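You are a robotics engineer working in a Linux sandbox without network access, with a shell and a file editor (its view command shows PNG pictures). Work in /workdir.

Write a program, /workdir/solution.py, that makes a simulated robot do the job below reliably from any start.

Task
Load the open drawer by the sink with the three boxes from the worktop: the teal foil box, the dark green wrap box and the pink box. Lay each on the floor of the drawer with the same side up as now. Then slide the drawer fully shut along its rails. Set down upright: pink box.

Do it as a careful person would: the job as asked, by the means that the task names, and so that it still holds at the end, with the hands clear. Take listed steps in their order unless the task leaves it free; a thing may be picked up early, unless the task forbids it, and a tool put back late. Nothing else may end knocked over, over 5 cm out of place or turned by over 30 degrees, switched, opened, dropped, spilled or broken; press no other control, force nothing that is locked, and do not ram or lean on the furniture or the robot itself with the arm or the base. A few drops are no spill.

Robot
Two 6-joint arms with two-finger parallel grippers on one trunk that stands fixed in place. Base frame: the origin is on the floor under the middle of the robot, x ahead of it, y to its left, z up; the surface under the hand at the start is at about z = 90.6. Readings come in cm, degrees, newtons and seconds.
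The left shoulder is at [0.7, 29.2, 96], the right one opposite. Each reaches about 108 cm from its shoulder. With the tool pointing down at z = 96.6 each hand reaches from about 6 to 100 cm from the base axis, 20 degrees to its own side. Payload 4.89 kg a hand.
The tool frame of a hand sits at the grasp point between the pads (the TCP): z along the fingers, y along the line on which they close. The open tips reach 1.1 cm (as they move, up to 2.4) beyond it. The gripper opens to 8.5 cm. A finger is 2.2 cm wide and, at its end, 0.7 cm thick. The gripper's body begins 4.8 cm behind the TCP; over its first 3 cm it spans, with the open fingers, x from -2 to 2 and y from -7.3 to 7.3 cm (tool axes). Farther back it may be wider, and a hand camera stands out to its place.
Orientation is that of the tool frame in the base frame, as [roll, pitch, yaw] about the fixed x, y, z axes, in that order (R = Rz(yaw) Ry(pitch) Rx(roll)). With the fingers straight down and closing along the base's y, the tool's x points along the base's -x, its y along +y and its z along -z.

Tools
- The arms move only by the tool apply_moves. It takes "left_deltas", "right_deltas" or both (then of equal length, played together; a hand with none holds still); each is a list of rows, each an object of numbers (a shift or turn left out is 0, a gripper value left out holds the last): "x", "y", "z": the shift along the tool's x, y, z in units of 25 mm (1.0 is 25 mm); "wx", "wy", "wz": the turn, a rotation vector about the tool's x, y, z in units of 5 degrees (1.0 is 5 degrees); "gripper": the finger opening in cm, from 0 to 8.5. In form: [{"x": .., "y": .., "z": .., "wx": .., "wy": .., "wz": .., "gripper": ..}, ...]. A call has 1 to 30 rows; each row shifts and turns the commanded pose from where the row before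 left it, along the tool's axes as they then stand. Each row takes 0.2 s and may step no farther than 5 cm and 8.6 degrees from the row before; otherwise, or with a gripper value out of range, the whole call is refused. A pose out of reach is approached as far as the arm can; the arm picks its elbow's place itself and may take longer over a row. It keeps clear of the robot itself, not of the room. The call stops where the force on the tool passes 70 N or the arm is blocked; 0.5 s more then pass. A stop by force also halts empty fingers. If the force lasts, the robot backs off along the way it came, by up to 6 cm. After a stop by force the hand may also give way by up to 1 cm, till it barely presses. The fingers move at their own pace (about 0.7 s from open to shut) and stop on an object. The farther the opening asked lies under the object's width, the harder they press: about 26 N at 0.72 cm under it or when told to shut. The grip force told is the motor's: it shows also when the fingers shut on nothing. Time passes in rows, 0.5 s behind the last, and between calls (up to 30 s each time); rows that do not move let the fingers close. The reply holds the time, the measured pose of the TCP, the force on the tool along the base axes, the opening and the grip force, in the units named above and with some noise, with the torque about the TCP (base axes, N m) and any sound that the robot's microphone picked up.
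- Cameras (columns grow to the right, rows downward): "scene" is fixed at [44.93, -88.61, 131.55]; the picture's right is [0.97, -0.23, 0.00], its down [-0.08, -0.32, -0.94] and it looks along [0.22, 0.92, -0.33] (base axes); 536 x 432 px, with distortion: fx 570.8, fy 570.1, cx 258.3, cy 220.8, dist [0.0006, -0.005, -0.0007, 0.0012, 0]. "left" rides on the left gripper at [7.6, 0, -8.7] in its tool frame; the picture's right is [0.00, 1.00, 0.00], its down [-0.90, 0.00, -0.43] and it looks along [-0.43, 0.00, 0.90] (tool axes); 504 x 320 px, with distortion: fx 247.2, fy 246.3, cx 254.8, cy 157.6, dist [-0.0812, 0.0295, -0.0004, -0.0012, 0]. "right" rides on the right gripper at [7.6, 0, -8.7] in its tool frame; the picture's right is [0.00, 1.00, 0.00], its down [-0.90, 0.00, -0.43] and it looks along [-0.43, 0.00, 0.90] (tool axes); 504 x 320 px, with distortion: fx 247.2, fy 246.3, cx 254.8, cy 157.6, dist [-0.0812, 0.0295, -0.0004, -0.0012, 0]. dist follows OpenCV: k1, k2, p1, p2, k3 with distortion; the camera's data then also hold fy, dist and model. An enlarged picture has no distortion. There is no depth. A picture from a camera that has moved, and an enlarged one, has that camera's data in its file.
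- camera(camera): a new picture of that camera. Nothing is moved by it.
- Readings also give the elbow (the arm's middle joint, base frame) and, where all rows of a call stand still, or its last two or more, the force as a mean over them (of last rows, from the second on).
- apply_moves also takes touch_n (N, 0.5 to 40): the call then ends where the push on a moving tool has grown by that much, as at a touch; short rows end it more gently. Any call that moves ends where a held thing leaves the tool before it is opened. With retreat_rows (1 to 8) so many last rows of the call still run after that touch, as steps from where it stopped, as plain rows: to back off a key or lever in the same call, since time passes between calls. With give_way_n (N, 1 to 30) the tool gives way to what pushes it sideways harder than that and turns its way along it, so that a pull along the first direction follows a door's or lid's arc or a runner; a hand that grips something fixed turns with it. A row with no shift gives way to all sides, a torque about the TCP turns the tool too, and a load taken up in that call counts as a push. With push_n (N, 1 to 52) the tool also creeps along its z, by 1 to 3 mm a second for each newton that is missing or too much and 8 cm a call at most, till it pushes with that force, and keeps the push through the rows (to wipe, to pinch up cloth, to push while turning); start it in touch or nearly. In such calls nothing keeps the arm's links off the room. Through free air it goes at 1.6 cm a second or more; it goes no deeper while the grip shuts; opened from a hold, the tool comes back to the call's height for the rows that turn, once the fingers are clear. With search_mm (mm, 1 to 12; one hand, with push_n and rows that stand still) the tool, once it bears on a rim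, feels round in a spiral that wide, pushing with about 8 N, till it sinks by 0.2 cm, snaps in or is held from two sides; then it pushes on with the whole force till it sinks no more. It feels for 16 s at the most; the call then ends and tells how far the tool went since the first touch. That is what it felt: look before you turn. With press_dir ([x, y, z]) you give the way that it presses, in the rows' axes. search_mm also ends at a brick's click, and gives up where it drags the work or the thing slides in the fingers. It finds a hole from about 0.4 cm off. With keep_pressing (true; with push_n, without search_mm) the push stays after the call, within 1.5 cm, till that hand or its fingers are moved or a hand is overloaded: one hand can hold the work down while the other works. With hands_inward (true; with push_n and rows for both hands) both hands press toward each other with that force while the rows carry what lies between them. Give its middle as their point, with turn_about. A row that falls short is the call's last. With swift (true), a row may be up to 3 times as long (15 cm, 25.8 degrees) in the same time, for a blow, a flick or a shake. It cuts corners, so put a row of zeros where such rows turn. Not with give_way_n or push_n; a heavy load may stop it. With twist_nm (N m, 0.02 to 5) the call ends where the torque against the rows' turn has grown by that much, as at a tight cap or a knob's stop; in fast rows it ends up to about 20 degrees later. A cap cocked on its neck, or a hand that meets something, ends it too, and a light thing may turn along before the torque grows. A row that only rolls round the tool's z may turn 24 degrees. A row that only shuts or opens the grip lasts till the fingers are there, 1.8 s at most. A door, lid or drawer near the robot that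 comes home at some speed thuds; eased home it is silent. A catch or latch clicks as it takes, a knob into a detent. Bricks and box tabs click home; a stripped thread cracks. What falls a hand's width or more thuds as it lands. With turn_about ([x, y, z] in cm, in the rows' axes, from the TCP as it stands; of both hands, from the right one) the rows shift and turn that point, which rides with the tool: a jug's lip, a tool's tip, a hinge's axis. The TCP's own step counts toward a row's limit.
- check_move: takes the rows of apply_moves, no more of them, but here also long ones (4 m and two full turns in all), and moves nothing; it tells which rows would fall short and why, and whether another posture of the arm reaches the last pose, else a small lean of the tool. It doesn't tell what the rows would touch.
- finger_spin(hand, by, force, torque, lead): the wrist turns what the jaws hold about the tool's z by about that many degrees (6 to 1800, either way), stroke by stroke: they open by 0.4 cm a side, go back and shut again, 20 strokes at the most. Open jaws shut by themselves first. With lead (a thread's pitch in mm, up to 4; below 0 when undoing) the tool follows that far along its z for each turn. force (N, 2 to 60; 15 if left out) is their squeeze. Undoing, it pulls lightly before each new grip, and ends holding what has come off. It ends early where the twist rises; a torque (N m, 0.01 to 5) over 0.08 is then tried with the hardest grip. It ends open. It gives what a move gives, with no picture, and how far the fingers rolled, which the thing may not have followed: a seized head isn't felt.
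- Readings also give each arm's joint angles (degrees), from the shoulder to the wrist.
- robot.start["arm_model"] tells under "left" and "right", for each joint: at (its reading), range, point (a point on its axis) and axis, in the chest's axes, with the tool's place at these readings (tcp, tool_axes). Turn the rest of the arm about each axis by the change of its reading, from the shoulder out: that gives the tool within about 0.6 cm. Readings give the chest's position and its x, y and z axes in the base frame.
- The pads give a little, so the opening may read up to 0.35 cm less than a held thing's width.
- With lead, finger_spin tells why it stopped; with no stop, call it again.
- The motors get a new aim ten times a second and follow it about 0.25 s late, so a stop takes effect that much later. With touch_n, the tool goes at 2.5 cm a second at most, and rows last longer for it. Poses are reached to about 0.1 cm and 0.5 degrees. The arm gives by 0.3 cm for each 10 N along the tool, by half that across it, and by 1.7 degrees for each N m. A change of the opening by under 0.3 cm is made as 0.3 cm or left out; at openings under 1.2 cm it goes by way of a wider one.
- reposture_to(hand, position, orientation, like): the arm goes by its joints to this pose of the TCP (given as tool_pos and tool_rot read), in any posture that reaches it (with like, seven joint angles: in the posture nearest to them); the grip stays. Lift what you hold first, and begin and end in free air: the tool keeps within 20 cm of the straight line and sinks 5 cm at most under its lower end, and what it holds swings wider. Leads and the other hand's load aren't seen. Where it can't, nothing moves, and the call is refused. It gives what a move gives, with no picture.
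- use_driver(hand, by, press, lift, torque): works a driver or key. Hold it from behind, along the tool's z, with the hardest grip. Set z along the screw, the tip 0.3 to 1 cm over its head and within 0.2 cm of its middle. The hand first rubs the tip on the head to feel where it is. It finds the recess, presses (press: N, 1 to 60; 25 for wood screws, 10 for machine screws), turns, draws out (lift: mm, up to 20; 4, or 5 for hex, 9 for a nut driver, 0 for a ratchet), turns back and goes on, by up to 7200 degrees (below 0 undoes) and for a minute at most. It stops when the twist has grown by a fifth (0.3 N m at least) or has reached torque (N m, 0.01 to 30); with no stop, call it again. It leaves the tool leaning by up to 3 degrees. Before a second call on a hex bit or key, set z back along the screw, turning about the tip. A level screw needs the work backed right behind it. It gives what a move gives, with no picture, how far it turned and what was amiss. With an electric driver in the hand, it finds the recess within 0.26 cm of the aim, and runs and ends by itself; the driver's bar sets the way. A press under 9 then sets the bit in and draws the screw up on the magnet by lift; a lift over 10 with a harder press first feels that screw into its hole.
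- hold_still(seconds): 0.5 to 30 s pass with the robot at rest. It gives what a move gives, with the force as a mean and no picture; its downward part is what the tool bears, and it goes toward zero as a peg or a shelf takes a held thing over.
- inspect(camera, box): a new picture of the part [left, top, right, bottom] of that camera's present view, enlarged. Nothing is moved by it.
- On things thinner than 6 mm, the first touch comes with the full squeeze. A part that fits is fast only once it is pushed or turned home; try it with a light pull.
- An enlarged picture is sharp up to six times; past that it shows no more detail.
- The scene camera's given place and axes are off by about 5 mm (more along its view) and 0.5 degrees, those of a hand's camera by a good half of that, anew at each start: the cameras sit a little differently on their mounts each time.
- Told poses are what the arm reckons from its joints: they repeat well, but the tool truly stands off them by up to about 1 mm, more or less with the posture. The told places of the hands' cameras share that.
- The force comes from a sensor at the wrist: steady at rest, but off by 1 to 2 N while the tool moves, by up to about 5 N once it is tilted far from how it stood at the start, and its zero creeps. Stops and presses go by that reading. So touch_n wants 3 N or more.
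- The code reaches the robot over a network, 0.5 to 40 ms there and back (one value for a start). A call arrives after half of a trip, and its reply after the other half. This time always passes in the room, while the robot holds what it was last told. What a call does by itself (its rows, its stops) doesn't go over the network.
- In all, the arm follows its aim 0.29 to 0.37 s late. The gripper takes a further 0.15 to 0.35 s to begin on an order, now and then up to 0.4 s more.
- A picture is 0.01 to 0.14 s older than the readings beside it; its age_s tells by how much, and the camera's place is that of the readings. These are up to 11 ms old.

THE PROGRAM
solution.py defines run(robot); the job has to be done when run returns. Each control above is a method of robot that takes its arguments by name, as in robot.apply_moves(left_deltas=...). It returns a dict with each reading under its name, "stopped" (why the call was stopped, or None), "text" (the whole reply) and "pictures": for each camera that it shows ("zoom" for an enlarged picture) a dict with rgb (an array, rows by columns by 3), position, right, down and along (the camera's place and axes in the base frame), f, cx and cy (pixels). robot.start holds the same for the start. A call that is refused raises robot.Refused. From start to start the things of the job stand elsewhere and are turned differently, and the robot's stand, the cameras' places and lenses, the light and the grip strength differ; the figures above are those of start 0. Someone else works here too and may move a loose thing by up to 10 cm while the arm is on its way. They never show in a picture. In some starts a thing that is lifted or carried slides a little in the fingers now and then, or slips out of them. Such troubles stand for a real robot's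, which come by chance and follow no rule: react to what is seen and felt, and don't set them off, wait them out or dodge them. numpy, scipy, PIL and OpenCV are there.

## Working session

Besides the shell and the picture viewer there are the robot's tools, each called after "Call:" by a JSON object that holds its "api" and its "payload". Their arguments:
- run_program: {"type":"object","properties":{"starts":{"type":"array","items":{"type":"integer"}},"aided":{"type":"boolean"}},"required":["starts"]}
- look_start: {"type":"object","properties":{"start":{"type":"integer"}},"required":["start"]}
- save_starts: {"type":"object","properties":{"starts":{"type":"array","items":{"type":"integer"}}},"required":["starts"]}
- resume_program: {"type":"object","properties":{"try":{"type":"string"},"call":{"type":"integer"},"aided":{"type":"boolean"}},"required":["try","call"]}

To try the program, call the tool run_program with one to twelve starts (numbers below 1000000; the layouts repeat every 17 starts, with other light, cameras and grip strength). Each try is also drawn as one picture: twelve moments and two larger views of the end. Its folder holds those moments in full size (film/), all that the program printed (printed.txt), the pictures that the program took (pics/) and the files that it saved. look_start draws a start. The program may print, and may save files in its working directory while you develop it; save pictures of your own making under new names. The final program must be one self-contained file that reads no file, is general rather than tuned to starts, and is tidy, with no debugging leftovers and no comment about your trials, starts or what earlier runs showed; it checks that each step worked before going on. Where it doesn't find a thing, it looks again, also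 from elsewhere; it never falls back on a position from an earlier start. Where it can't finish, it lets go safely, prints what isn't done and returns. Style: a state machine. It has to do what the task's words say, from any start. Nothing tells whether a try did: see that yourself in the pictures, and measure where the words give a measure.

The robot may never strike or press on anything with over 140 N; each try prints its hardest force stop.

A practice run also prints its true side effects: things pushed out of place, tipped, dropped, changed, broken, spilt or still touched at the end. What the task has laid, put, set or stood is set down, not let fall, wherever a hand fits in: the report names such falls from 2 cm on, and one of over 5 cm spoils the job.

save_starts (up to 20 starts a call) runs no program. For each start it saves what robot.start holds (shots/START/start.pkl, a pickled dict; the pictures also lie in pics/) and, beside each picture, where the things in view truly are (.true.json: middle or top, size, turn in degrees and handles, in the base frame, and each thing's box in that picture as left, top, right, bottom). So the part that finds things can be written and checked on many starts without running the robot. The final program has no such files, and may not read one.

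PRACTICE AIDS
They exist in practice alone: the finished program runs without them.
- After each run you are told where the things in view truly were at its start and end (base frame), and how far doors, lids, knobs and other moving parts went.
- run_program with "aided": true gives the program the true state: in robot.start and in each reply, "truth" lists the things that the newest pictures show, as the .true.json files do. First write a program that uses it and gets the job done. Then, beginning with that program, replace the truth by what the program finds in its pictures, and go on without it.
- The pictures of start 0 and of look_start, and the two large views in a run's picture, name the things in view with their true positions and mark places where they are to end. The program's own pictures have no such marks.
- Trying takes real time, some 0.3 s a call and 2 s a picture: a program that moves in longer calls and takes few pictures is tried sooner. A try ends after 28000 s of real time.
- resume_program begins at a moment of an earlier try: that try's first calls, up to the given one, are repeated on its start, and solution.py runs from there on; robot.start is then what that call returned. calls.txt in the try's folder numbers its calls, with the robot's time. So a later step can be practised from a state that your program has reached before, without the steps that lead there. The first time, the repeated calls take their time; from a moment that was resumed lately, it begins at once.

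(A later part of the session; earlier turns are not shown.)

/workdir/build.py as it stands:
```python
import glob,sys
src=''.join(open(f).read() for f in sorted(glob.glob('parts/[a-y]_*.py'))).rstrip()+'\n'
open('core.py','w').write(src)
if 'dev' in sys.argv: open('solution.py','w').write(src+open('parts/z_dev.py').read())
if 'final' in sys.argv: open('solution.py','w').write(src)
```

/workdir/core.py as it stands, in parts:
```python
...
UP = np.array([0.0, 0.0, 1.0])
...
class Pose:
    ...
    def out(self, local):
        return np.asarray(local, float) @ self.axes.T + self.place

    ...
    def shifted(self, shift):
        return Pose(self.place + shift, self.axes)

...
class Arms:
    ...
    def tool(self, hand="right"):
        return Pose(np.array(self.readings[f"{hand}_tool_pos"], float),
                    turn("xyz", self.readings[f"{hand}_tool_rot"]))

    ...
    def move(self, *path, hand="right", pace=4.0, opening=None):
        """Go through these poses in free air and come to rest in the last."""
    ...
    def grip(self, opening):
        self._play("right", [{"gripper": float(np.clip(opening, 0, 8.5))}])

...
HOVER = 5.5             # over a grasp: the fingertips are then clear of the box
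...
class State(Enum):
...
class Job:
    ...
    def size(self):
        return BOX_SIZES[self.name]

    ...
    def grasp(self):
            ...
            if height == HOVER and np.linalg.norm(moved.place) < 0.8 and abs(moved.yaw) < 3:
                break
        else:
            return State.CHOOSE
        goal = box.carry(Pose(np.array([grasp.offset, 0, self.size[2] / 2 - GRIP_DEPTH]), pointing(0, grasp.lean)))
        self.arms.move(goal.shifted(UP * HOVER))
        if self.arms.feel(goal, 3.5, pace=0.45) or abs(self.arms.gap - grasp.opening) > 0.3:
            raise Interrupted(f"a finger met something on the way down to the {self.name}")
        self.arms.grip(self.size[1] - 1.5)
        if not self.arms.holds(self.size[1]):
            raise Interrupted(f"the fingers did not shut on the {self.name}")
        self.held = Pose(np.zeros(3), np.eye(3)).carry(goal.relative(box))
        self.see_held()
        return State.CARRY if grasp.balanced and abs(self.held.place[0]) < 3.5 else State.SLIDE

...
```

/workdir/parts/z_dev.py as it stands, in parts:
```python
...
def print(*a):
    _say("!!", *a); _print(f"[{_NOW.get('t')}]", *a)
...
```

```bash
cd /workdir && ls runs/006_start0 && cut -c1-210 runs/006_start0/trace.txt; grep -h "gap [45]\.[0-9]* [12]" runs/006_start5/trace.txt | cut -c1-150
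```

```text
calls.txt
film
film.png
log.pkl
pics
printed.txt
solution.py
trace.txt
SURVEY None
    fit_drawer (array([55.73, -2.31, 73.34]), 134.99, np.float64(-13.48), np.float64(0.95))
  1 t4.2 15r  [-11.41  18.05  47.84] [179.9, 0.0, -180.0] F [-0.2, -0.1, 0.4] gap 8.52 0.1   
  3 t6.7 9r  [ 2.    0.01 40.99] [-179.9, -11.7, 134.9] F [-0.7, 0.2, 0.7] gap 8.52 0.0   
  5 t10.4 15r  [ 2.04  0.01 41.01] [179.7, -11.9, -135.0] F [-0.8, -0.3, 1.2] gap 8.52 0.0   
    fit_drawer (array([55.77, -2.2 , 73.45]), 134.97, np.float64(-13.47), np.float64(0.91))
CHOOSE None
FIND foil box
  7 t14.4 15r  [-17.49  -2.07  46.72] [179.9, 10.2, 135.0] F [-0.8, 0.8, 1.0] gap 8.52 0.1   | [-26.04 -12.2   20.45] 135.0 0
    find_bowl (array([-36.47,   0.75,  20.3 ]), 0.65, array([-0.39,  0.37,  0.25]))
    sight_anywhere foil box [-26.08 -12.25  20.7 ] [ 0.    0.02 88.65] r0.82 s0.82 err [-0.05  0.04  0.25 -1.38] ttilt 0
    sight_anywhere wrap box [-31.37 -25.24  20.67] [  0.01  -0.   -89.74] r0.86 s0.81 err [ 0.04 -0.11  0.21  0.24] ttilt 0
    sight_anywhere pink box [-29.52  19.6   22.22] [   0.01   -0.01 -162.28] r0.91 s0.93 err [-0.2   0.08  0.26  0.69] ttilt 0
GRASP foil box
    plan_grasp (np.float64(5.0), 0, np.float64(7.5))
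  10 t18.9 15r  [-25.93  -7.22  33.39] [179.8, -0.2, -136.3] F [-0.5, 0.4, 1.2] gap 7.52 0.0   | [-26.04 -12.2   20.45] 135.0 0
    sight_near foil box [-25.95 -12.19  20.69] [ 0.   -0.01 90.23] r0.82 s0.98 err [ 0.01 -0.09  0.23  0.2 ] ttilt 0
    plan_grasp (np.float64(5.0), 0, np.float64(7.5))
  13 t20.9 5r  [-25.93  -7.15  26.83] [-180.0, -0.1, -135.0] F [-1.1, 0.7, 1.5] gap 7.52 0.1   | [-26.04 -12.2   20.45] 135.0 0
    sight_near foil box [-25.91 -12.42  20.71] [ 0.01  0.   89.92] r0.76 s0.89 err [-0.23 -0.13  0.25 -0.11] ttilt 0
  16 t22.5 4r  [-25.9   -7.49  26.89] [-180.0, -0.1, -135.0] F [-0.8, 0.4, 1.7] gap 7.52 0.1   | [-26.04 -12.2   20.45] 135.0 0
  17 t25.7 13r 3.5 [-25.92  -7.51  21.46] [179.8, 0.3, -135.0] F [-0.7, 0.8, 2.0] gap 7.52 0.1   | [-26.04 -12.2   20.45] 135.0 0
  18 t27.2 1r  [-25.92  -7.5   21.51] [-179.8, 0.5, -135.0] F [-1.1, 1.0, 2.9] gap 4.72 25.6   | [-25.97 -12.27  20.45] 135.0 0
    sight_near foil box [-25.88 -12.41  20.5 ] [ 0.28  0.31 89.75] r0.75 s0.83 err [-0.14 -0.09  0.05 -0.28] ttilt 0
SLIDE foil box
    plan_slide ['[-22.47 -12.41  20.5 ]', '[-22.47 -12.    20.5 ]']
  21 t29.2 6r  [-22.57  -7.14  21.87] [179.8, 0.0, -135.0] F [0.0, 1.0, -1.1] gap 4.64 26.1   | [-22.58 -11.84  20.75] 135.0 1
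  22 t31.0 5r 3.0 [-22.56  -7.11  21.53] [179.9, 0.5, -135.0] F [0.2, 0.4, -0.6] gap 4.64 25.7 stopped in row 5 (right hand): the force on the tool changed by as much as was asked; the commanded pose now l  | [
  23 t32.2 1r  [-22.48  -7.08  21.55] [179.8, 0.1, -135.0] F [0.1, -0.2, 1.2] gap 6.08 0.0   | [-22.58 -11.84  20.45] 135.0 0
  24 t34.1 6r  [-22.5   -7.1   27.03] [179.8, 0.1, -135.0] F [-0.4, -0.3, 0.1] gap 6.12 0.1   | [-22.58 -11.84  20.45] 135.0 0
GRASP foil box
    plan_grasp (np.float64(0.0), 0, np.float64(7.5))
  25 t35.8 5r  [-22.48 -11.96  33.15] [179.9, 0.1, -135.5] F [-0.7, 0.0, -0.3] gap 7.52 0.2   | [-22.58 -11.84  20.45] 135.0 0
    sight_near foil box [-22.5  -12.01  20.52] [-0.11 -0.06 89.79] r0.82 s0.95 err [-0.16 -0.08  0.07 -0.24] ttilt 0
    plan_grasp (np.float64(0.0), 0, np.float64(7.5))
  28 t37.6 5r  [-22.49 -11.98  26.76] [-180.0, -0.3, -135.1] F [-0.2, 0.6, 0.3] gap 7.52 0.0   | [-22.58 -11.84  20.45] 135.0 0
    sight_near foil box [-22.48 -11.99  20.53] [-0.1  -0.02 89.91] r0.77 s0.92 err [-0.14 -0.09  0.07 -0.11] ttilt 0
  31 t39.2 4r  [-22.48 -11.98  26.75] [179.7, 0.1, -135.1] F [-0.2, 0.4, 0.6] gap 7.52 0.1   | [-22.58 -11.84  20.45] 135.0 0
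  32 t42.4 13r 3.5 [-22.5  -11.99  21.14] [-180.0, -0.4, -135.1] F [-1.0, 0.8, 1.3] gap 7.48 0.0   | [-22.58 -11.84  20.45] 135.0 0
  33 t43.9 1r  [-22.5  -11.98  21.16] [-180.0, -0.4, -135.1] F [-0.9, 0.4, 1.6] gap 4.64 25.5   | [-22.51 -11.91  20.45] 135.0 0
    sight_near foil box [-22.43 -11.62  20.41] [ 0.13  0.73 89.73] r0.74 s0.76 err [ 0.29 -0.08 -0.05 -0.3 ] ttilt 0
CARRY foil box
    plan_carry ['[-22.43 -11.62  22.7 ]', '[-22.43  -9.    22.7 ]', '[-21.14  -8.19  22.7 ]', '[-8.3  -0.03 22.7 ]', '[ 3.27  7.3  22.7 ]']
  36 t49.5 23r  [ 2.93  7.32 23.33] [179.7, -1.2, 135.1] F [-0.2, 0.0, -1.7] gap 4.64 25.7   | [ 3.08  7.33 22.65] 45.0 1
LOWER foil box
    sight_near foil box [ 3.16  7.32 22.68] [-0.15 -0.92  0.07] r0.78 s0.76 err [ 0.07 -0.01  0.02  0.04] ttilt 1
  39 t51.1 4r  [ 3.08  7.28 23.38] [179.9, -0.5, 135.0] F [-0.2, 0.2, -1.1] gap 4.64 26.0   | [ 3.22  7.33 22.65] 45.0 0
  40 t53.8 10r  [ 3.   7.3 11. ] [179.6, -0.1, 135.0] F [-0.2, 0.9, -1.1] gap 4.64 25.9   | [ 3.08  7.33 10.35] 45.0 1
    sight_near foil box [ 3.11  7.3  10.43] [-0.23  0.35 -0.08] r0.77 s0.69 err [ 0.03 -0.03  0.08 -0.11] ttilt 1
  43 t55.4 4r  [ 3.11  7.29 10.98] [179.9, -0.5, 135.0] F [0.3, 0.2, -1.2] gap 4.64 26.0   | [ 3.22  7.33 10.25] 45.0 0
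  44 t57.5 7r  [3.12 7.31 4.25] [179.9, -0.5, 135.0] F [-0.3, -0.3, -0.7] gap 4.64 25.7   | [3.22 7.33 3.55] 45.0 0
  45 t59.9 19r 4.0 [3.13 7.32 2.99] [179.9, -0.5, 135.0] F [0.3, 0.6, -0.9] gap 4.64 25.6 stopped in row 10 (right hand): the force on the tool changed by as much as was asked; the commanded pose now   | [3.22 
  46 t61.4 1r  [3.12 7.31 3.  ] [179.9, -0.5, 135.0] F [0.1, 0.2, 1.5] gap 6.12 0.0   | [3.22 7.33 2.25] 45.0 0
  47 t63.2 6r  [3.2  7.37 8.45] [179.9, -0.5, 135.0] F [-0.6, 1.0, 0.8] gap 6.12 0.1   | [3.22 7.33 2.25] 45.0 0
CHECK foil box
  48 t66.3 12r  [ 2.12 -0.11 41.06] [-180.0, -12.0, 135.3] F [-0.1, 1.2, 0.4] gap 6.08 0.0   | [3.22 7.33 2.25] 45.0 0
  49 t67.7 1r  [ 2.13 -0.1  41.07] [179.9, -12.0, 135.3] F [-0.1, 1.0, 0.4] gap 8.52 0.1   | [3.22 7.33 2.25] 45.0 0
    fit_drawer (array([55.51, -2.43, 73.33]), 134.91, np.float64(-13.15), np.float64(0.75))
    sight_near foil box [3.24 7.31 2.42] [ 0.27 -0.05 -0.07] r0.88 s0.75 err [ 0.01 -0.02  0.17 -0.1 ] ttilt 0
CHOOSE foil box
FIND wrap box
  52 t70.5 9r  [-17.45  -1.92  46.75] [-179.9, 10.1, 135.0] F [-1.0, 0.7, 1.3] gap 8.48 0.1   | [-31.48 -25.28  20.45] 135.0 0
    find_bowl (array([-36.47,   0.75,  20.3 ]), 0.66, array([-0.39,  0.37,  0.25]))
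    sight_anywhere wrap box [-31.39 -25.24  20.66] [-0.01 -0.   90.15] r0.86 s0.93 err [ 0.04 -0.09  0.2   0.12] ttilt 0
    sight_anywhere pink box [-29.55  19.62  22.21] [-0.01  0.01 17.61] r0.91 s0.96 err [-0.17  0.06  0.26  0.58] ttilt 0
GRASP wrap box
    plan_grasp (np.float64(3.0), 20, np.float64(7.5))
  55 t74.6 15r  [-30.59 -20.39  33.34] [179.9, 20.0, -134.9] F [0.1, 0.8, 1.4] gap 7.48 0.0   | [-31.48 -25.28  20.45] 135.0 0
    sight_near wrap box [-31.38 -25.24  20.64] [-0.01  0.   89.86] r0.90 s0.93 err [ 0.04 -0.1   0.18 -0.17] ttilt 0
    plan_grasp (np.float64(3.0), 20, np.float64(7.5))
  58 t76.4 5r  [-31.4  -22.31  26.85] [-179.9, 20.0, -135.2] F [0.2, 1.8, 1.0] gap 7.48 0.0   | [-31.48 -25.28  20.45] 135.0 0
    sight_near wrap box [-31.37 -25.24  20.61] [-0.01 -0.   89.82] r0.87 s0.88 err [ 0.04 -0.11  0.16 -0.21] ttilt 0
  61 t78.0 4r  [-31.38 -22.19  26.89] [-179.9, 20.0, -135.2] F [0.1, 1.5, 0.9] gap 7.48 0.1   | [-31.48 -25.28  20.45] 135.0 0
  62 t81.3 13r 3.5 [-31.38 -22.24  21.37] [-179.9, 20.0, -135.2] F [-0.5, 0.3, 2.3] gap 7.48 0.0   | [-31.48 -25.28  20.45] 135.0 0
  63 t82.8 1r  [-31.35 -22.21  21.42] [-179.9, 20.0, -135.2] F [-1.3, -0.7, 4.5] gap 4.6 25.7   | [-31.41 -25.21  20.45] 135.0 0
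    sight_near wrap box [-31.35 -25.27  20.44] [ 0.17  0.4  89.46] r0.89 s0.87 err [-0.06 -0.06 -0.01 -0.57] ttilt 0
SLIDE wrap box
    plan_slide ['[-23.97 -25.27  20.44]', '[-23.97 -14.    20.44]']
  66 t86.8 16r  [-24.06 -11.    21.78] [179.7, 19.6, -135.4] F [0.8, 1.1, -1.3] gap 4.52 25.3  crack | [-24.06 -14.04  20.45] 135.0 0
  67 t88.0 5r 3.0 [-24.06 -11.01  21.75] [179.7, 19.7, -135.4] F [0.2, 1.2, -1.1] gap 4.52 24.4 stopped in row 3 (right hand): the force on the tool changed by as much as was asked; the commanded pose now l  | 
  68 t89.4 1r  [-24.06 -11.01  21.75] [179.7, 19.7, -135.4] F [0.3, 1.3, 0.4] gap 6.16 0.1   | [-24.06 -14.04  20.45] 135.0 0
  69 t91.2 6r  [-24.03 -11.01  27.19] [179.7, 19.7, -135.4] F [-0.1, 0.7, 0.8] gap 6.16 0.0   | [-24.06 -14.04  20.45] 135.0 0
GRASP wrap box
    plan_grasp (np.float64(0.0), 0, np.float64(7.5))
  70 t93.1 6r  [-23.63 -13.15  33.54] [-179.9, 0.1, -135.4] F [0.0, 0.1, 0.8] gap 7.56 0.0   | [-24.06 -14.04  20.45] 135.0 0
    sight_near wrap box [-23.85 -14.13  20.66] [-0.21  0.03 89.73] r0.91 s0.76 err [-0.09 -0.21  0.2  -0.29] ttilt 0
    plan_grasp (np.float64(0.0), 0, np.float64(7.5))
  73 t95.0 5r  [-23.78 -14.12  26.8 ] [179.7, -0.2, -135.4] F [-0.8, 0.9, 1.3] gap 7.56 0.0   | [-24.06 -14.04  20.45] 135.0 0
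    sight_near wrap box [-24.04 -14.15  20.58] [-0.23 -0.   89.74] r0.89 s0.77 err [-0.11 -0.02  0.12 -0.29] ttilt 0
  76 t96.6 4r  [-24.12 -14.16  26.79] [179.7, -0.2, -135.4] F [-1.1, 0.7, 0.9] gap 7.56 0.1   | [-24.06 -14.04  20.45] 135.0 0
  77 t99.9 13r 3.5 [-24.12 -14.16  21.34] [179.8, 0.5, -135.4] F [-1.1, 0.4, 1.5] gap 7.56 0.1   | [-24.06 -14.04  20.45] 135.0 0
  78 t101.3 1r  [-24.11 -14.16  21.36] [179.8, 0.4, -134.9] F [-1.9, 0.3, 1.5] gap 4.52 23.6   | [-24.13 -14.11  20.45] 135.0 0
    sight_near wrap box [-24.03 -14.18  20.23] [-0.15  1.3  89.5 ] r0.90 s0.70 err [-0.08 -0.1  -0.23 -0.52] ttilt 0
CARRY wrap box
    plan_carry ['[-24.03 -14.18  22.7 ]', '[-24.03  -9.    22.7 ]', '[-22.67  -8.92  22.7 ]', '[-9.02 -8.07 22.7 ]', '[ 3.27 -7.3  22.7 ]']
  81 t106.8 23r  [ 3.31 -7.35 23.7 ] [-180.0, -0.8, 135.3] F [-0.5, 0.2, -1.9] gap 4.52 23.6   | [ 3.37 -7.38 22.45] 45.0 1
LOWER wrap box
    sight_near wrap box [ 3.29 -7.34 22.41] [ 0.05 -0.9  -0.12] r0.89 s0.62 err [-0.08  0.03 -0.04 -0.14] ttilt 1
  84 t108.4 4r  [ 3.27 -7.31 24.05] [179.8, -0.4, 135.2] F [0.2, 0.4, -2.1] gap 4.52 23.2   | [ 3.37 -7.23 22.85] 45.0 1
  85 t111.0 10r  [ 3.2  -7.31 11.67] [-180.0, 0.3, 135.7] F [-0.8, 0.7, -1.4] gap 4.52 23.2   | [ 3.3  -7.31 10.45] 46.0 0
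    sight_near wrap box [ 3.2  -7.31 10.35] [0.07 0.5  0.51] r0.72 s0.44 err [-0.11 -0.   -0.11 -0.52] ttilt 0
  88 t112.6 4r  [ 3.29 -7.26 11.71] [-180.0, 0.3, 135.2] F [-0.5, 1.0, -1.0] gap 4.52 23.2   | [ 3.37 -7.23 10.45] 45.0 0
  89 t114.7 7r  [ 3.33 -7.36  5.09] [179.8, -0.3, 135.2] F [-0.3, -0.3, -1.0] gap 4.52 23.1   | [ 3.44 -7.31  3.85] 45.0 1
  90 t117.2 19r 4.0 [ 3.27 -7.4   3.55] [180.0, 0.0, 135.2] F [-0.5, 1.2, -1.6] gap 4.52 23.2 stopped in row 10 (right hand): the force on the tool changed by as much as was asked; the commanded pose now   | [ 
  91 t118.5 1r  [ 3.27 -7.41  3.55] [-179.7, -0.4, 135.2] F [-0.8, 0.5, 0.3] gap 6.16 0.0   | [ 3.37 -7.38  2.25] 45.0 0
  92 t120.3 6r  [ 3.28 -7.3   9.02] [-179.9, -0.3, 135.2] F [-0.4, 0.2, 0.4] gap 6.16 0.1   | [ 3.37 -7.38  2.25] 45.0 0
CHECK wrap box
  93 t123.4 12r  [ 1.98  0.04 41.01] [179.7, -12.1, 135.2] F [-0.7, 1.1, 0.5] gap 6.16 0.0   | [ 3.37 -7.38  2.25] 45.0 0
  94 t124.8 1r  [ 1.98  0.03 41.01] [179.7, -12.1, 135.2] F [-0.9, 1.2, 0.4] gap 8.52 0.1   | [ 3.37 -7.38  2.25] 45.0 0
    fit_drawer (array([55.35, -2.72, 72.76]), 134.88, np.float64(-13.51), np.float64(0.78))
    sight_near foil box [3.27 7.26 2.49] [ 0.44 -0.02 -0.07] r0.87 s0.71 err [ 0.05 -0.07  0.24 -0.1 ] ttilt 0
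    sight_near wrap box [ 3.44 -7.43  2.24] [ 0.2   0.48 -0.15] r0.97 s0.81 err [ 0.06 -0.06 -0.01 -0.18] ttilt 0
CHOOSE wrap box
FIND pink box
  97 t127.7 9r  [-17.52  -1.94  46.77] [-179.7, 10.0, 134.9] F [-0.8, -0.2, 0.4] gap 8.52 0.1   | [-29.73  19.62  21.95] -28.0 0
    find_bowl (array([-36.47,   0.75,  20.3 ]), 0.65, array([-0.39,  0.37,  0.25]))
    sight_anywhere pink box [-29.51  19.57  22.23] [   0.01   -0.01 -162.31] r0.90 s0.95 err [-0.2   0.11  0.27  0.66] ttilt 0
GRASP pink box
    plan_grasp (np.float64(0.0), 0, np.float64(8.5))
  100 t130.6 10r  [-29.44  19.57  36.38] [179.8, 0.2, 152.6] F [-0.5, 0.6, 0.6] gap 8.52 0.0   | [-29.73  19.62  21.95] -28.0 0
    sight_near pink box [-29.51  19.52  22.27] [-0.    0.03 17.16] r0.91 s0.88 err [-0.18  0.16  0.32  0.13] ttilt 0
    plan_grasp (np.float64(0.0), 0, np.float64(8.5))
  103 t132.5 5r  [-29.49  19.53  29.91] [180.0, -0.3, 152.1] F [-0.7, 0.7, 1.3] gap 8.52 0.1   | [-29.73  19.62  21.95] -28.0 0
    sight_near pink box [-29.5   19.59  22.29] [-0.   -0.01 17.15] r0.92 s0.97 err [-0.21  0.1   0.34  0.13] ttilt 0
  106 t134.1 4r  [-29.54  19.63  30.03] [179.9, 0.2, 152.1] F [0.0, 0.3, 0.8] gap 8.52 0.0   | [-29.73  19.62  21.95] -28.0 0
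  107 t137.3 13r 3.5 [-29.54  19.61  24.48] [-179.5, -0.2, 152.0] F [-1.2, 0.3, 1.3] gap 8.52 0.1   | [-29.73  19.62  21.95] -28.0 0
  108 t138.8 1r  [-29.56  19.59  24.56] [-179.6, -0.2, 152.1] F [-0.4, 0.6, 3.4] gap 5.56 25.6   | [-29.73  19.62  21.95] -28.0 0
    sight_near pink box [-29.46  19.56  21.69] [ 0.52 -0.11 17.24] r0.90 s0.93 err [-0.25  0.14 -0.26  0.21] ttilt 0
CARRY pink box
    plan_carry ['[-29.46  19.56  24.2 ]', '[-20.47   9.    24.2 ]', '[-19.28   8.55  24.2 ]', '[-7.41  4.05 24.2 ]', '[ 3.27 -0.   24.2 ]']
  111 t143.7 20r  [ 3.25  0.14 26.87] [179.6, 0.1, 134.9] F [0.2, 0.3, -2.1] gap 5.52 23.9  crack | [ 3.09  0.12 24.25] -45.0 1
LOWER pink box
    sight_near pink box [ 3.2   0.03 24.21] [-0.2   2.23  0.2 ] r0.92 s0.77 err [-0.12  0.09 -0.04  0.17] ttilt 1
  114 t145.3 4r  [ 3.2   0.12 26.86] [179.9, -2.3, 134.4] F [-0.1, 1.1, -1.5] gap 5.52 23.7   | [ 3.09  0.12 24.25] -45.0 2
  115 t147.9 10r  [ 3.19  0.05 14.6 ] [179.9, -2.3, 134.9] F [-0.7, 1.0, -1.5] gap 5.52 23.6   | [ 3.16  0.05 11.95] -45.0 2
    sight_near pink box [ 3.3   0.1  12.05] [ 0.02 -1.5   0.15] r0.91 s0.68 err [-0.14 -0.05  0.1   0.13] ttilt 2
  118 t149.5 4r  [ 3.26 -0.04 14.47] [179.9, -0.6, 134.9] F [-0.7, 0.4, -1.3] gap 5.52 24.2   | [ 3.09 -0.02 11.85] -45.0 1
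  119 t151.5 7r  [ 3.19 -0.03  7.75] [179.7, -0.8, 134.5] F [-0.2, 0.5, -1.4] gap 5.52 23.5   | [ 3.09 -0.02  5.15] -45.0 1
  120 t154.0 19r 4.0 [ 3.23 -0.03  6.45] [179.8, -0.6, 134.5] F [-0.4, 0.0, -0.5] gap 5.52 24.3 stopped in row 10 (right hand): the force on the tool changed by as much as was asked; the commanded pose now   | 
  121 t155.2 1r  [ 3.23 -0.03  6.46] [179.8, -0.6, 134.5] F [-0.3, 0.3, 2.0] gap 7.16 0.1   | [ 3.09 -0.02  3.75] -45.0 0
  122 t157.1 6r  [ 3.18 -0.03 11.94] [179.8, -0.5, 134.5] F [0.0, 1.0, 0.5] gap 7.16 0.0   | [ 3.09 -0.02  3.75] -45.0 0
CHECK pink box
  123 t159.9 11r  [ 1.85  0.01 41.03] [-180.0, -12.1, 135.0] F [-1.0, 0.9, 0.4] gap 7.16 0.0   | [ 3.09 -0.02  3.75] -45.0 0
  124 t161.2 1r  [ 1.85  0.01 41.03] [-180.0, -12.1, 135.0] F [-1.1, 0.8, 0.3] gap 8.52 0.0   | [ 3.09 -0.02  3.75] -45.0 0
    fit_drawer (array([55.54, -2.45, 73.32]), 134.93, np.float64(-13.13), np.float64(0.78))
    sight_near foil box [3.21 7.29 2.44] [ 0.57 -0.08 -0.1 ] r0.83 s0.68 err [-0.01 -0.04  0.19 -0.13] ttilt 0
    sight_near wrap box [ 3.5  -7.41  2.32] [-0.    0.43 -0.05] r0.96 s0.83 err [ 0.13 -0.03  0.07 -0.08] ttilt 0
    sight_near pink box [ 3.16 -0.05  3.9 ] [-0.16  1.21 -0.16] r0.91 s0.76 err [-0.08  0.03  0.15 -0.19] ttilt 0
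CHOOSE pink box
PUSH_SHUT pink box
  127 t165.8 18r  [32.16  0.08  5.67] [-179.9, 17.6, 135.1] F [-0.6, 0.3, 1.5] gap 0.0 21.2   | [ 3.09 -0.02  3.75] -45.0 0
  128 t172.5 30r 40.0 [17.44  0.07  5.68] [-179.8, 17.9, 135.2] F [-3.2, 2.9, 1.9] gap 0.0 16.3   | [-7.66 -0.03  3.75] -45.0 0
  129 t179.1 30r 40.0 [2.65 0.03 5.8 ] [180.0, 18.1, 135.1] F [-3.7, 2.3, 1.5] gap 0.0 15.8   | [-22.51  -0.03   3.75] -45.0 0
  130 t183.6 19r 40.0 [-6.72  0.01  5.89] [-180.0, 18.1, 135.2] F [-3.0, 2.9, 1.8] gap 0.0 16.4   | [-31.84  -0.04   3.75] -45.0 0
  131 t188.1 28r 12.0 [-10.75  -0.04   5.9 ] [-180.0, 18.0, 135.2] F [-0.7, 0.9, 1.3] gap 0.0 16.7 stopped in row 20 (right hand): the force on the tool changed by as much as was asked; the commanded pose now  
  132 t191.3 13r  [ 3.31 -0.05 35.49] [-179.9, 18.5, 134.8] F [-0.4, 0.3, 1.0] gap 0.0 21.3   | [-36.37  -0.04   3.75] -45.0 0
!! All three boxes are in the drawer and it is shut.
  24 t31.4 1r  [-21.04  -8.85  21.47] [-179.7, 0.2, -122.4] F [-0.2, 0.3, 0.8] gap 4.83 26.0   | [-21.11  -8.97  20.42] -32.0 0
  27 t37.0 23r  [ 3.21  7.57 23.58] [-179.9, 0.1, 135.4] F [0.3, 0.2, -2.7] gap 4.75 25.7   | [ 2.95  7.59 22.52] -135.0 0
  30 t38.6 4r  [ 3.68  7.39 23.64] [179.8, 0.5, 134.9] F [-0.6, 0.3, -2.1] gap 4.75 26.3   | [ 3.44  7.38 22.62] -135.0 1
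  31 t41.3 10r  [ 3.75  7.32 11.23] [179.8, 0.5, 134.9] F [-0.3, 0.3, -1.8] gap 4.75 25.8   | [ 3.51  7.31 10.22] -135.0 1
  34 t43.0 4r  [ 3.45  7.39 11.29] [179.6, -0.3, 134.9] F [-0.1, 0.4, -2.3] gap 4.75 26.2   | [ 3.23  7.45 10.22] -135.0 1
  35 t45.1 7r  [3.45 7.34 4.54] [179.6, -0.3, 135.3] F [-0.4, 0.4, -2.5] gap 4.75 25.9   | [3.3  7.38 3.52] -135.0 1
  36 t47.5 19r 4.0 [3.42 7.31 3.31] [179.8, 0.2, 135.4] F [-0.1, 0.3, -2.9] gap 4.75 25.7 stopped in row 9 (right hand): the force on the tool changed
  54 t70.4 1r  [-31.2  -14.48  21.54] [179.8, 20.1, -135.2] F [-1.1, 0.2, 1.3] gap 4.86 25.9   | [-31.25 -19.61  20.42] 135.0 0
  57 t74.9 18r  [-23.96  -0.98  21.86] [179.7, 19.8, -135.1] F [-0.8, 0.2, -3.0] gap 4.86 26.3   | [-24.02  -6.08  20.72] 135.0 0
  58 t76.6 5r 3.0 [-24.02  -0.99  21.54] [179.8, 20.1, -135.1] F [-0.6, -0.1, -2.0] gap 4.86 25.4 stopped in row 5 (right hand): the force on the tool
  69 t90.3 1r  [-23.85  -6.06  21.5 ] [-179.8, 0.2, -135.2] F [-0.8, 0.9, 1.4] gap 4.86 25.3   | [-23.88  -6.08  20.42] 135.0 0
  72 t95.4 21r  [ 3.34 -7.17 23.48] [179.6, 0.0, 135.3] F [-0.2, 0.3, -2.4] gap 4.86 26.1   | [ 3.21 -7.19 22.42] 45.0 1
  75 t97.1 4r  [ 3.32 -7.19 23.51] [-179.9, 0.3, 134.8] F [-0.4, -0.1, -2.6] gap 4.86 25.6   | [ 3.14 -7.12 22.42] 45.0 0
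  76 t99.8 10r  [ 3.4  -7.23 11.28] [179.8, 0.7, 135.3] F [-0.3, 0.3, -2.6] gap 4.86 26.1   | [ 3.21 -7.19 10.22] 45.0 0
  79 t101.5 4r  [ 3.4  -7.22 11.2 ] [179.7, -0.1, 134.8] F [-0.2, 0.3, -2.4] gap 4.86 26.1   | [ 3.21 -7.19 10.12] 45.0 0
  80 t103.6 7r  [ 3.41 -7.23  4.44] [179.8, -0.1, 135.3] F [-0.1, 0.4, -2.3] gap 4.86 25.9   | [ 3.28 -7.12  3.32] 45.0 0
  81 t105.8 19r 4.0 [ 3.39 -7.21  3.35] [179.8, 0.2, 135.3] F [-0.7, 0.4, -2.0] gap 4.86 26.0 stopped in row 9 (right hand): the force on the tool cha
  99 t127.7 1r  [-28.67  21.12  24.57] [179.9, 0.4, 108.2] F [0.0, 0.2, 0.5] gap 5.81 26.3   | [-28.85  21.27  21.92] -72.0 0
  102 t132.7 20r  [ 3.33  0.16 26.78] [179.9, 0.1, 134.8] F [0.1, 0.1, -2.1] gap 5.74 25.1   | [ 3.19  0.16 24.12] -45.0 0
  105 t134.3 4r  [ 3.26  0.12 26.78] [179.5, -0.2, 135.3] F [-0.1, 0.3, -2.7] gap 5.74 25.6   | [ 3.12  0.09 24.12] -45.0 1
  106 t137.0 10r  [ 3.3   0.14 14.39] [179.8, -0.6, 134.8] F [0.0, 0.4, -2.6] gap 5.74 25.5   | [ 3.19  0.16 11.72] -45.0 1
  109 t138.7 4r  [ 3.3   0.15 14.49] [179.8, -0.6, 134.8] F [0.1, 0.5, -2.6] gap 5.74 26.0   | [ 3.19  0.16 11.82] -45.0 1
  110 t140.8 7r  [3.36 0.02 7.74] [179.5, -1.0, 135.3] F [-0.2, 0.2, -2.4] gap 5.74 25.4   | [3.19 0.02 5.02] -45.0 1
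  111 t143.1 19r 4.0 [3.35 0.   6.56] [179.5, -0.9, 135.3] F [-0.1, 0.2, -2.2] gap 5.74 25.8 stopped in row 9 (right hand): the force on the tool chan
```

View /workdir/runs/006_start0/film.png

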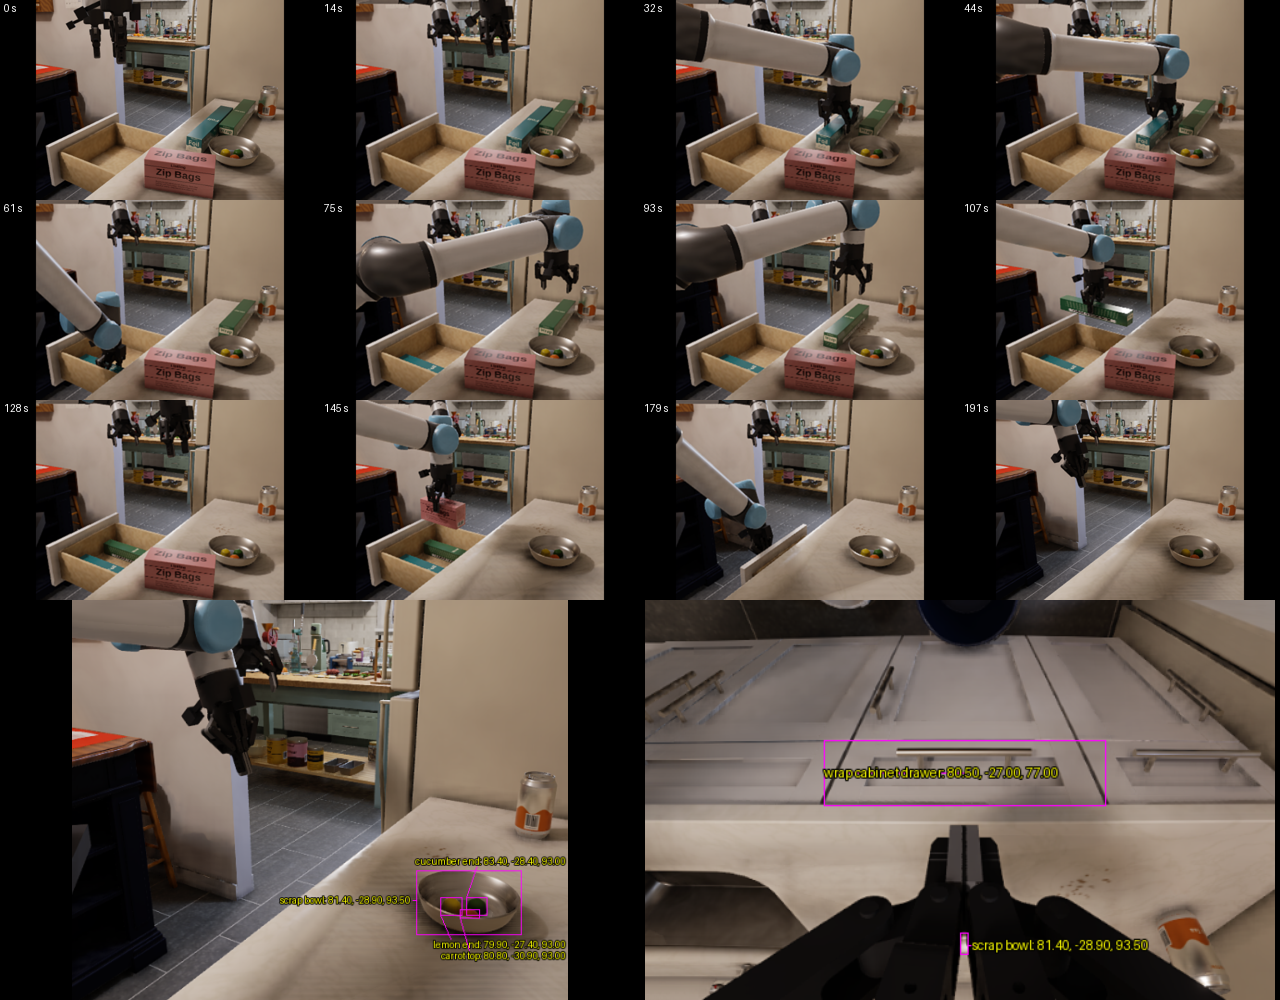

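```bash
cd /workdir && sed -n '16,19p;61,64p;106,109p' runs/006_start0/calls.txt | cut -c1-150; cat > solution.py <<'EOF'
import numpy as np
def run(robot):
    g0=robot.start['right_finger_gap']; w=6.0 if g0>8 else 5.0
    def mv(rows):
        return robot.apply_moves(right_deltas=rows)
    for d in (-.1,0,.05,.1,.15,.2,.25,.3,.4):
        mv([{'gripper':w+.7}])
        r=mv([{'gripper':w-d}]); r2=robot.hold_still(seconds=0.6)
        print(f"ask {w-d:.2f} gap {r['right_finger_gap']} F {r['right_finger_force']} | {r2['right_finger_gap']} {r2['right_finger_force']} {r.get('heard')} {r2.get('heard')}")
EOF
```

```text
16 22.5 s apply_moves
17 25.7 s apply_moves
18 27.2 s apply_moves
19 27.2 s camera
61 78.0 s apply_moves
62 81.3 s apply_moves
63 82.8 s apply_moves
64 82.8 s camera
106 134.1 s apply_moves
107 137.3 s apply_moves
108 138.8 s apply_moves
109 138.8 s camera
```

Call:
{"api": "resume_program", "payload": {"try": "006_start0", "call": 17}}

```text
start 0: the program ran to its end; ended at 59 s after 27 calls; force stops 0; side effects: foil box is still touched; picture: runs/007_start0/film.png
truly, at the start (base frame, cm): foil box middle [82.8, -12.0, 93.9], turned 135.0 degrees; wrap cabinet drawer inside top [55.7, -2.2, 73.2], turned -135.0 degrees; wrap box middle [95.9, -6.6, 93.9], turned 135.0 degrees; zip bags box middle [62.9, -37.1, 95.4], turned -28.0 degrees; wrap cabinet drawer middle [52.9, 0.6, 77.0], slid to 39.0 (shut 0.0, open 40.0); lemon end middle [79.9, -27.4, 93.0], turned 135.0 degrees; scrap bowl middle [81.4, -28.9, 93.5], turned 135.0 degrees; carrot top middle [80.8, -30.9, 93.0], turned 135.0 degrees; cucumber end middle [83.4, -28.4, 93.0], turned 135.0 degrees
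truly, at the end (base frame, cm): foil box middle [82.8, -11.9, 93.9], turned 135.0 degrees; wrap cabinet drawer inside top [55.7, -2.2, 73.2], turned -135.0 degrees; wrap box middle [95.9, -6.6, 93.9], turned 135.0 degrees; zip bags box middle [62.9, -37.1, 95.4], turned -28.0 degrees; wrap cabinet drawer middle [52.9, 0.6, 77.0], slid to 39.0 (shut 0.0, open 40.0); lemon end middle [79.9, -27.4, 93.0], turned 135.0 degrees; cucumber end middle [83.4, -28.4, 93.0], turned 135.0 degrees; scrap bowl middle [81.4, -28.9, 93.5], turned 135.0 degrees; carrot top middle [80.8, -30.9, 93.0], turned 135.0 degrees; empty peach tea can middle [109.7, -3.5, 97.5], turned -170.0 degrees; tray cabinet drawer middle [105.0, -3.0, 77.2], slid to 0.0 (shut 0.0, open 40.0)
truly, parts that move: wrap cabinet drawer slides from 0 (shut) to 400 (open) mm: 390 at the start, 390 to 390 on the way, 390 at the end; tray cabinet drawer slides from 0 (shut) to 400 (open) mm: 0 at the start, 0 to 0 on the way, 0 at the end
ask 5.10 gap 5.12 F 0.5 | 5.12 0.4 None None
ask 5.00 gap 5.04 F 0.8 | 5.04 0.5 None None
ask 4.95 gap 5.0 F 0.6 | 5.0 0.6 None None
ask 4.90 gap 5.0 F 2.1 | 5.0 2.5 None None
ask 4.85 gap 5.0 F 2.3 | 4.96 2.5 None None
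ask 4.80 gap 4.96 F 4.6 | 4.96 4.6 None None
ask 4.75 gap 4.96 F 4.9 | 4.96 5.2 None None
ask 4.70 gap 4.96 F 6.9 | 4.96 7.2 None None
ask 4.60 gap 4.92 F 9.9 | 4.92 9.5 None None
```

Call:
{"api": "resume_program", "payload": {"try": "006_start0", "call": 62}}

```text
start 0: the program ran to its end; ended at 114 s after 27 calls; force stops 0; side effects: wrap box is still touched; picture: runs/008_start0/film.png
truly, at the start (base frame, cm): foil box middle [82.8, -12.0, 93.9], turned 135.0 degrees; wrap cabinet drawer inside top [55.7, -2.2, 73.2], turned -135.0 degrees; wrap box middle [95.9, -6.6, 93.9], turned 135.0 degrees; zip bags box middle [62.9, -37.1, 95.4], turned -28.0 degrees; wrap cabinet drawer middle [52.9, 0.6, 77.0], slid to 39.0 (shut 0.0, open 40.0); lemon end middle [79.9, -27.4, 93.0], turned 135.0 degrees; scrap bowl middle [81.4, -28.9, 93.5], turned 135.0 degrees; carrot top middle [80.8, -30.9, 93.0], turned 135.0 degrees; cucumber end middle [83.4, -28.4, 93.0], turned 135.0 degrees
truly, at the end (base frame, cm): foil box middle [48.3, -5.1, 75.7], turned 45.0 degrees; wrap cabinet drawer inside top [55.7, -2.2, 73.2], turned -135.0 degrees; wrap box middle [95.8, -6.6, 93.9], turned 135.0 degrees; zip bags box middle [62.9, -37.1, 95.4], turned -28.0 degrees; wrap cabinet drawer middle [52.9, 0.6, 77.0], slid to 39.0 (shut 0.0, open 40.0); empty peach tea can middle [109.7, -3.5, 97.5], turned -170.0 degrees; tray cabinet drawer middle [105.0, -3.0, 77.2], slid to 0.0 (shut 0.0, open 40.0); cucumber end middle [83.4, -28.4, 93.0], turned 135.0 degrees; lemon end middle [79.9, -27.4, 93.0], turned 135.0 degrees; scrap bowl middle [81.4, -28.9, 93.5], turned 135.0 degrees; carrot top middle [80.8, -30.9, 93.0], turned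 135.0 degrees; syrup dispenser middle [126.6, -19.1, 98.2], turned -135.0 degrees; syrup pump middle [125.5, -18.1, 108.3], slid to -0.0 (shut 0.0, open 1.3); zip bags box middle [92.1, -27.1, 53.8], turned -136.0 degrees
truly, parts that move: wrap cabinet drawer slides from 0 (shut) to 400 (open) mm: 390 at the start, 390 to 390 on the way, 390 at the end; tray cabinet drawer slides from 0 (shut) to 400 (open) mm: 0 at the start, 0 to 0 on the way, 0 at the end; wrap cabinet door turns from 0 (shut) to 100 (open) degrees: 0 at the start, 0 to 0 on the way, 0 at the end; syrup pump slides from 0 (shut) to 13 (open) mm: -0 at the start, -0 to -0 on the way, -0 at the end
ask 5.10 gap 5.12 F 0.7 | 5.12 0.7 None None
ask 5.00 gap 5.04 F 0.7 | 5.04 0.4 None None
ask 4.95 gap 5.0 F 1.2 | 5.0 1.2 None None
ask 4.90 gap 4.96 F 2.1 | 4.96 2.3 None None
ask 4.85 gap 4.96 F 2.7 | 4.96 2.9 None None
ask 4.80 gap 4.96 F 4.8 | 4.96 4.7 None None
ask 4.75 gap 4.96 F 4.4 | 4.96 4.7 None None
ask 4.70 gap 4.92 F 7.2 | 4.96 7.0 None None
ask 4.60 gap 4.92 F 9.7 | 4.92 9.0 None None
```

Call:
{"api": "resume_program", "payload": {"try": "006_start5", "call": 98}}

```text
start 5: the program ran to its end; ended at 161 s after 27 calls; force stops 0; side effects: bags box is still touched; picture: runs/009_start5/film.png
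truly, at the start (base frame, cm): foil box middle [84.1, -10.9, 93.9], turned -32.0 degrees; wrap cabinet drawer inside top [62.8, -2.2, 73.2], turned -135.0 degrees; wrap box middle [98.9, -10.7, 93.9], turned 135.0 degrees; zip bags box middle [68.1, -37.7, 95.4], turned -72.0 degrees; wrap cabinet drawer middle [60.0, 0.6, 77.0], slid to 39.0 (shut 0.0, open 40.0); lemon end middle [82.9, -31.5, 93.0], turned 135.0 degrees
truly, at the end (base frame, cm): foil box middle [55.4, -5.1, 75.7], turned -135.0 degrees; wrap cabinet drawer inside top [62.8, -2.2, 73.2], turned -135.0 degrees; wrap box middle [65.7, 5.1, 75.7], turned 45.0 degrees; zip bags box middle [68.1, -37.7, 95.4], turned -72.0 degrees; wrap cabinet drawer middle [60.0, 0.6, 77.0], slid to 39.0 (shut 0.0, open 40.0); carrot top middle [83.8, -35.0, 93.0], turned 135.0 degrees; lemon end middle [82.9, -31.5, 93.0], turned 135.0 degrees; scrap bowl middle [84.4, -33.0, 93.5], turned 135.0 degrees; cucumber end middle [86.4, -32.5, 93.0], turned 135.0 degrees
truly, parts that move: wrap cabinet drawer slides from 0 (shut) to 400 (open) mm: 390 at the start, 390 to 390 on the way, 390 at the end; tray cabinet drawer slides from 0 (shut) to 400 (open) mm: 0 at the start, 0 to 0 on the way, 0 at the end; wrap cabinet door turns from 0 (shut) to 100 (open) degrees: 0 at the start, 0 to 0 on the way, 0 at the end; kitchen tap spout turns from 0 (shut) to 60 (open) degrees: 0 at the start, 0 to 0 on the way, 0 at the end
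ask 6.10 gap 6.12 F 0.0 | 6.12 0.1 None None
ask 6.00 gap 6.04 F 0.4 | 6.04 0.0 None None
ask 5.95 gap 6.0 F 1.5 | 6.0 0.5 None None
ask 5.90 gap 5.97 F 2.1 | 5.97 2.0 None None
ask 5.85 gap 6.84 F 0.1 | 5.97 3.2 None None
ask 5.80 gap 5.97 F 5.7 | 5.97 6.5 None None
ask 5.75 gap 5.93 F 7.4 | 5.93 7.8 None None
ask 5.70 gap 5.93 F 8.8 | 5.93 8.6 None None
ask 5.60 gap 5.93 F 12.2 | 5.93 11.9 None None
```

```bash
cd /workdir && python3 build.py && python3 - <<'EOF'
s=open('core.py').read()
s=s.replace('''        self.arms.grip(self.size[1] - 1.5)
''','''        w=self.size[1]; out=[]
        for d in (.4,.55,.7,.85,1.0,1.5):
            self.arms.grip(w+.5); self.arms.clicked=False
            r=self.arms.robot.apply_moves(right_deltas=[{'gripper':w-d}]+[{'x':0.}]*18)
            out.append(f"{d}:{r['right_finger_gap']}/{r['right_finger_force']}{' '+str(r['heard']) if r.get('heard') else ''}")
        print(self.name,' '.join(out))
        self.arms.grip(w+1.1); self.arms.move(self.arms.tool().shifted(UP*HOVER)); self.laid.add(self.name)
        return State.CHOOSE if len(self.laid)<3 else State.DONE
''')
open('solution.py','w').write(s)
EOF
```

```text
(no output)
```

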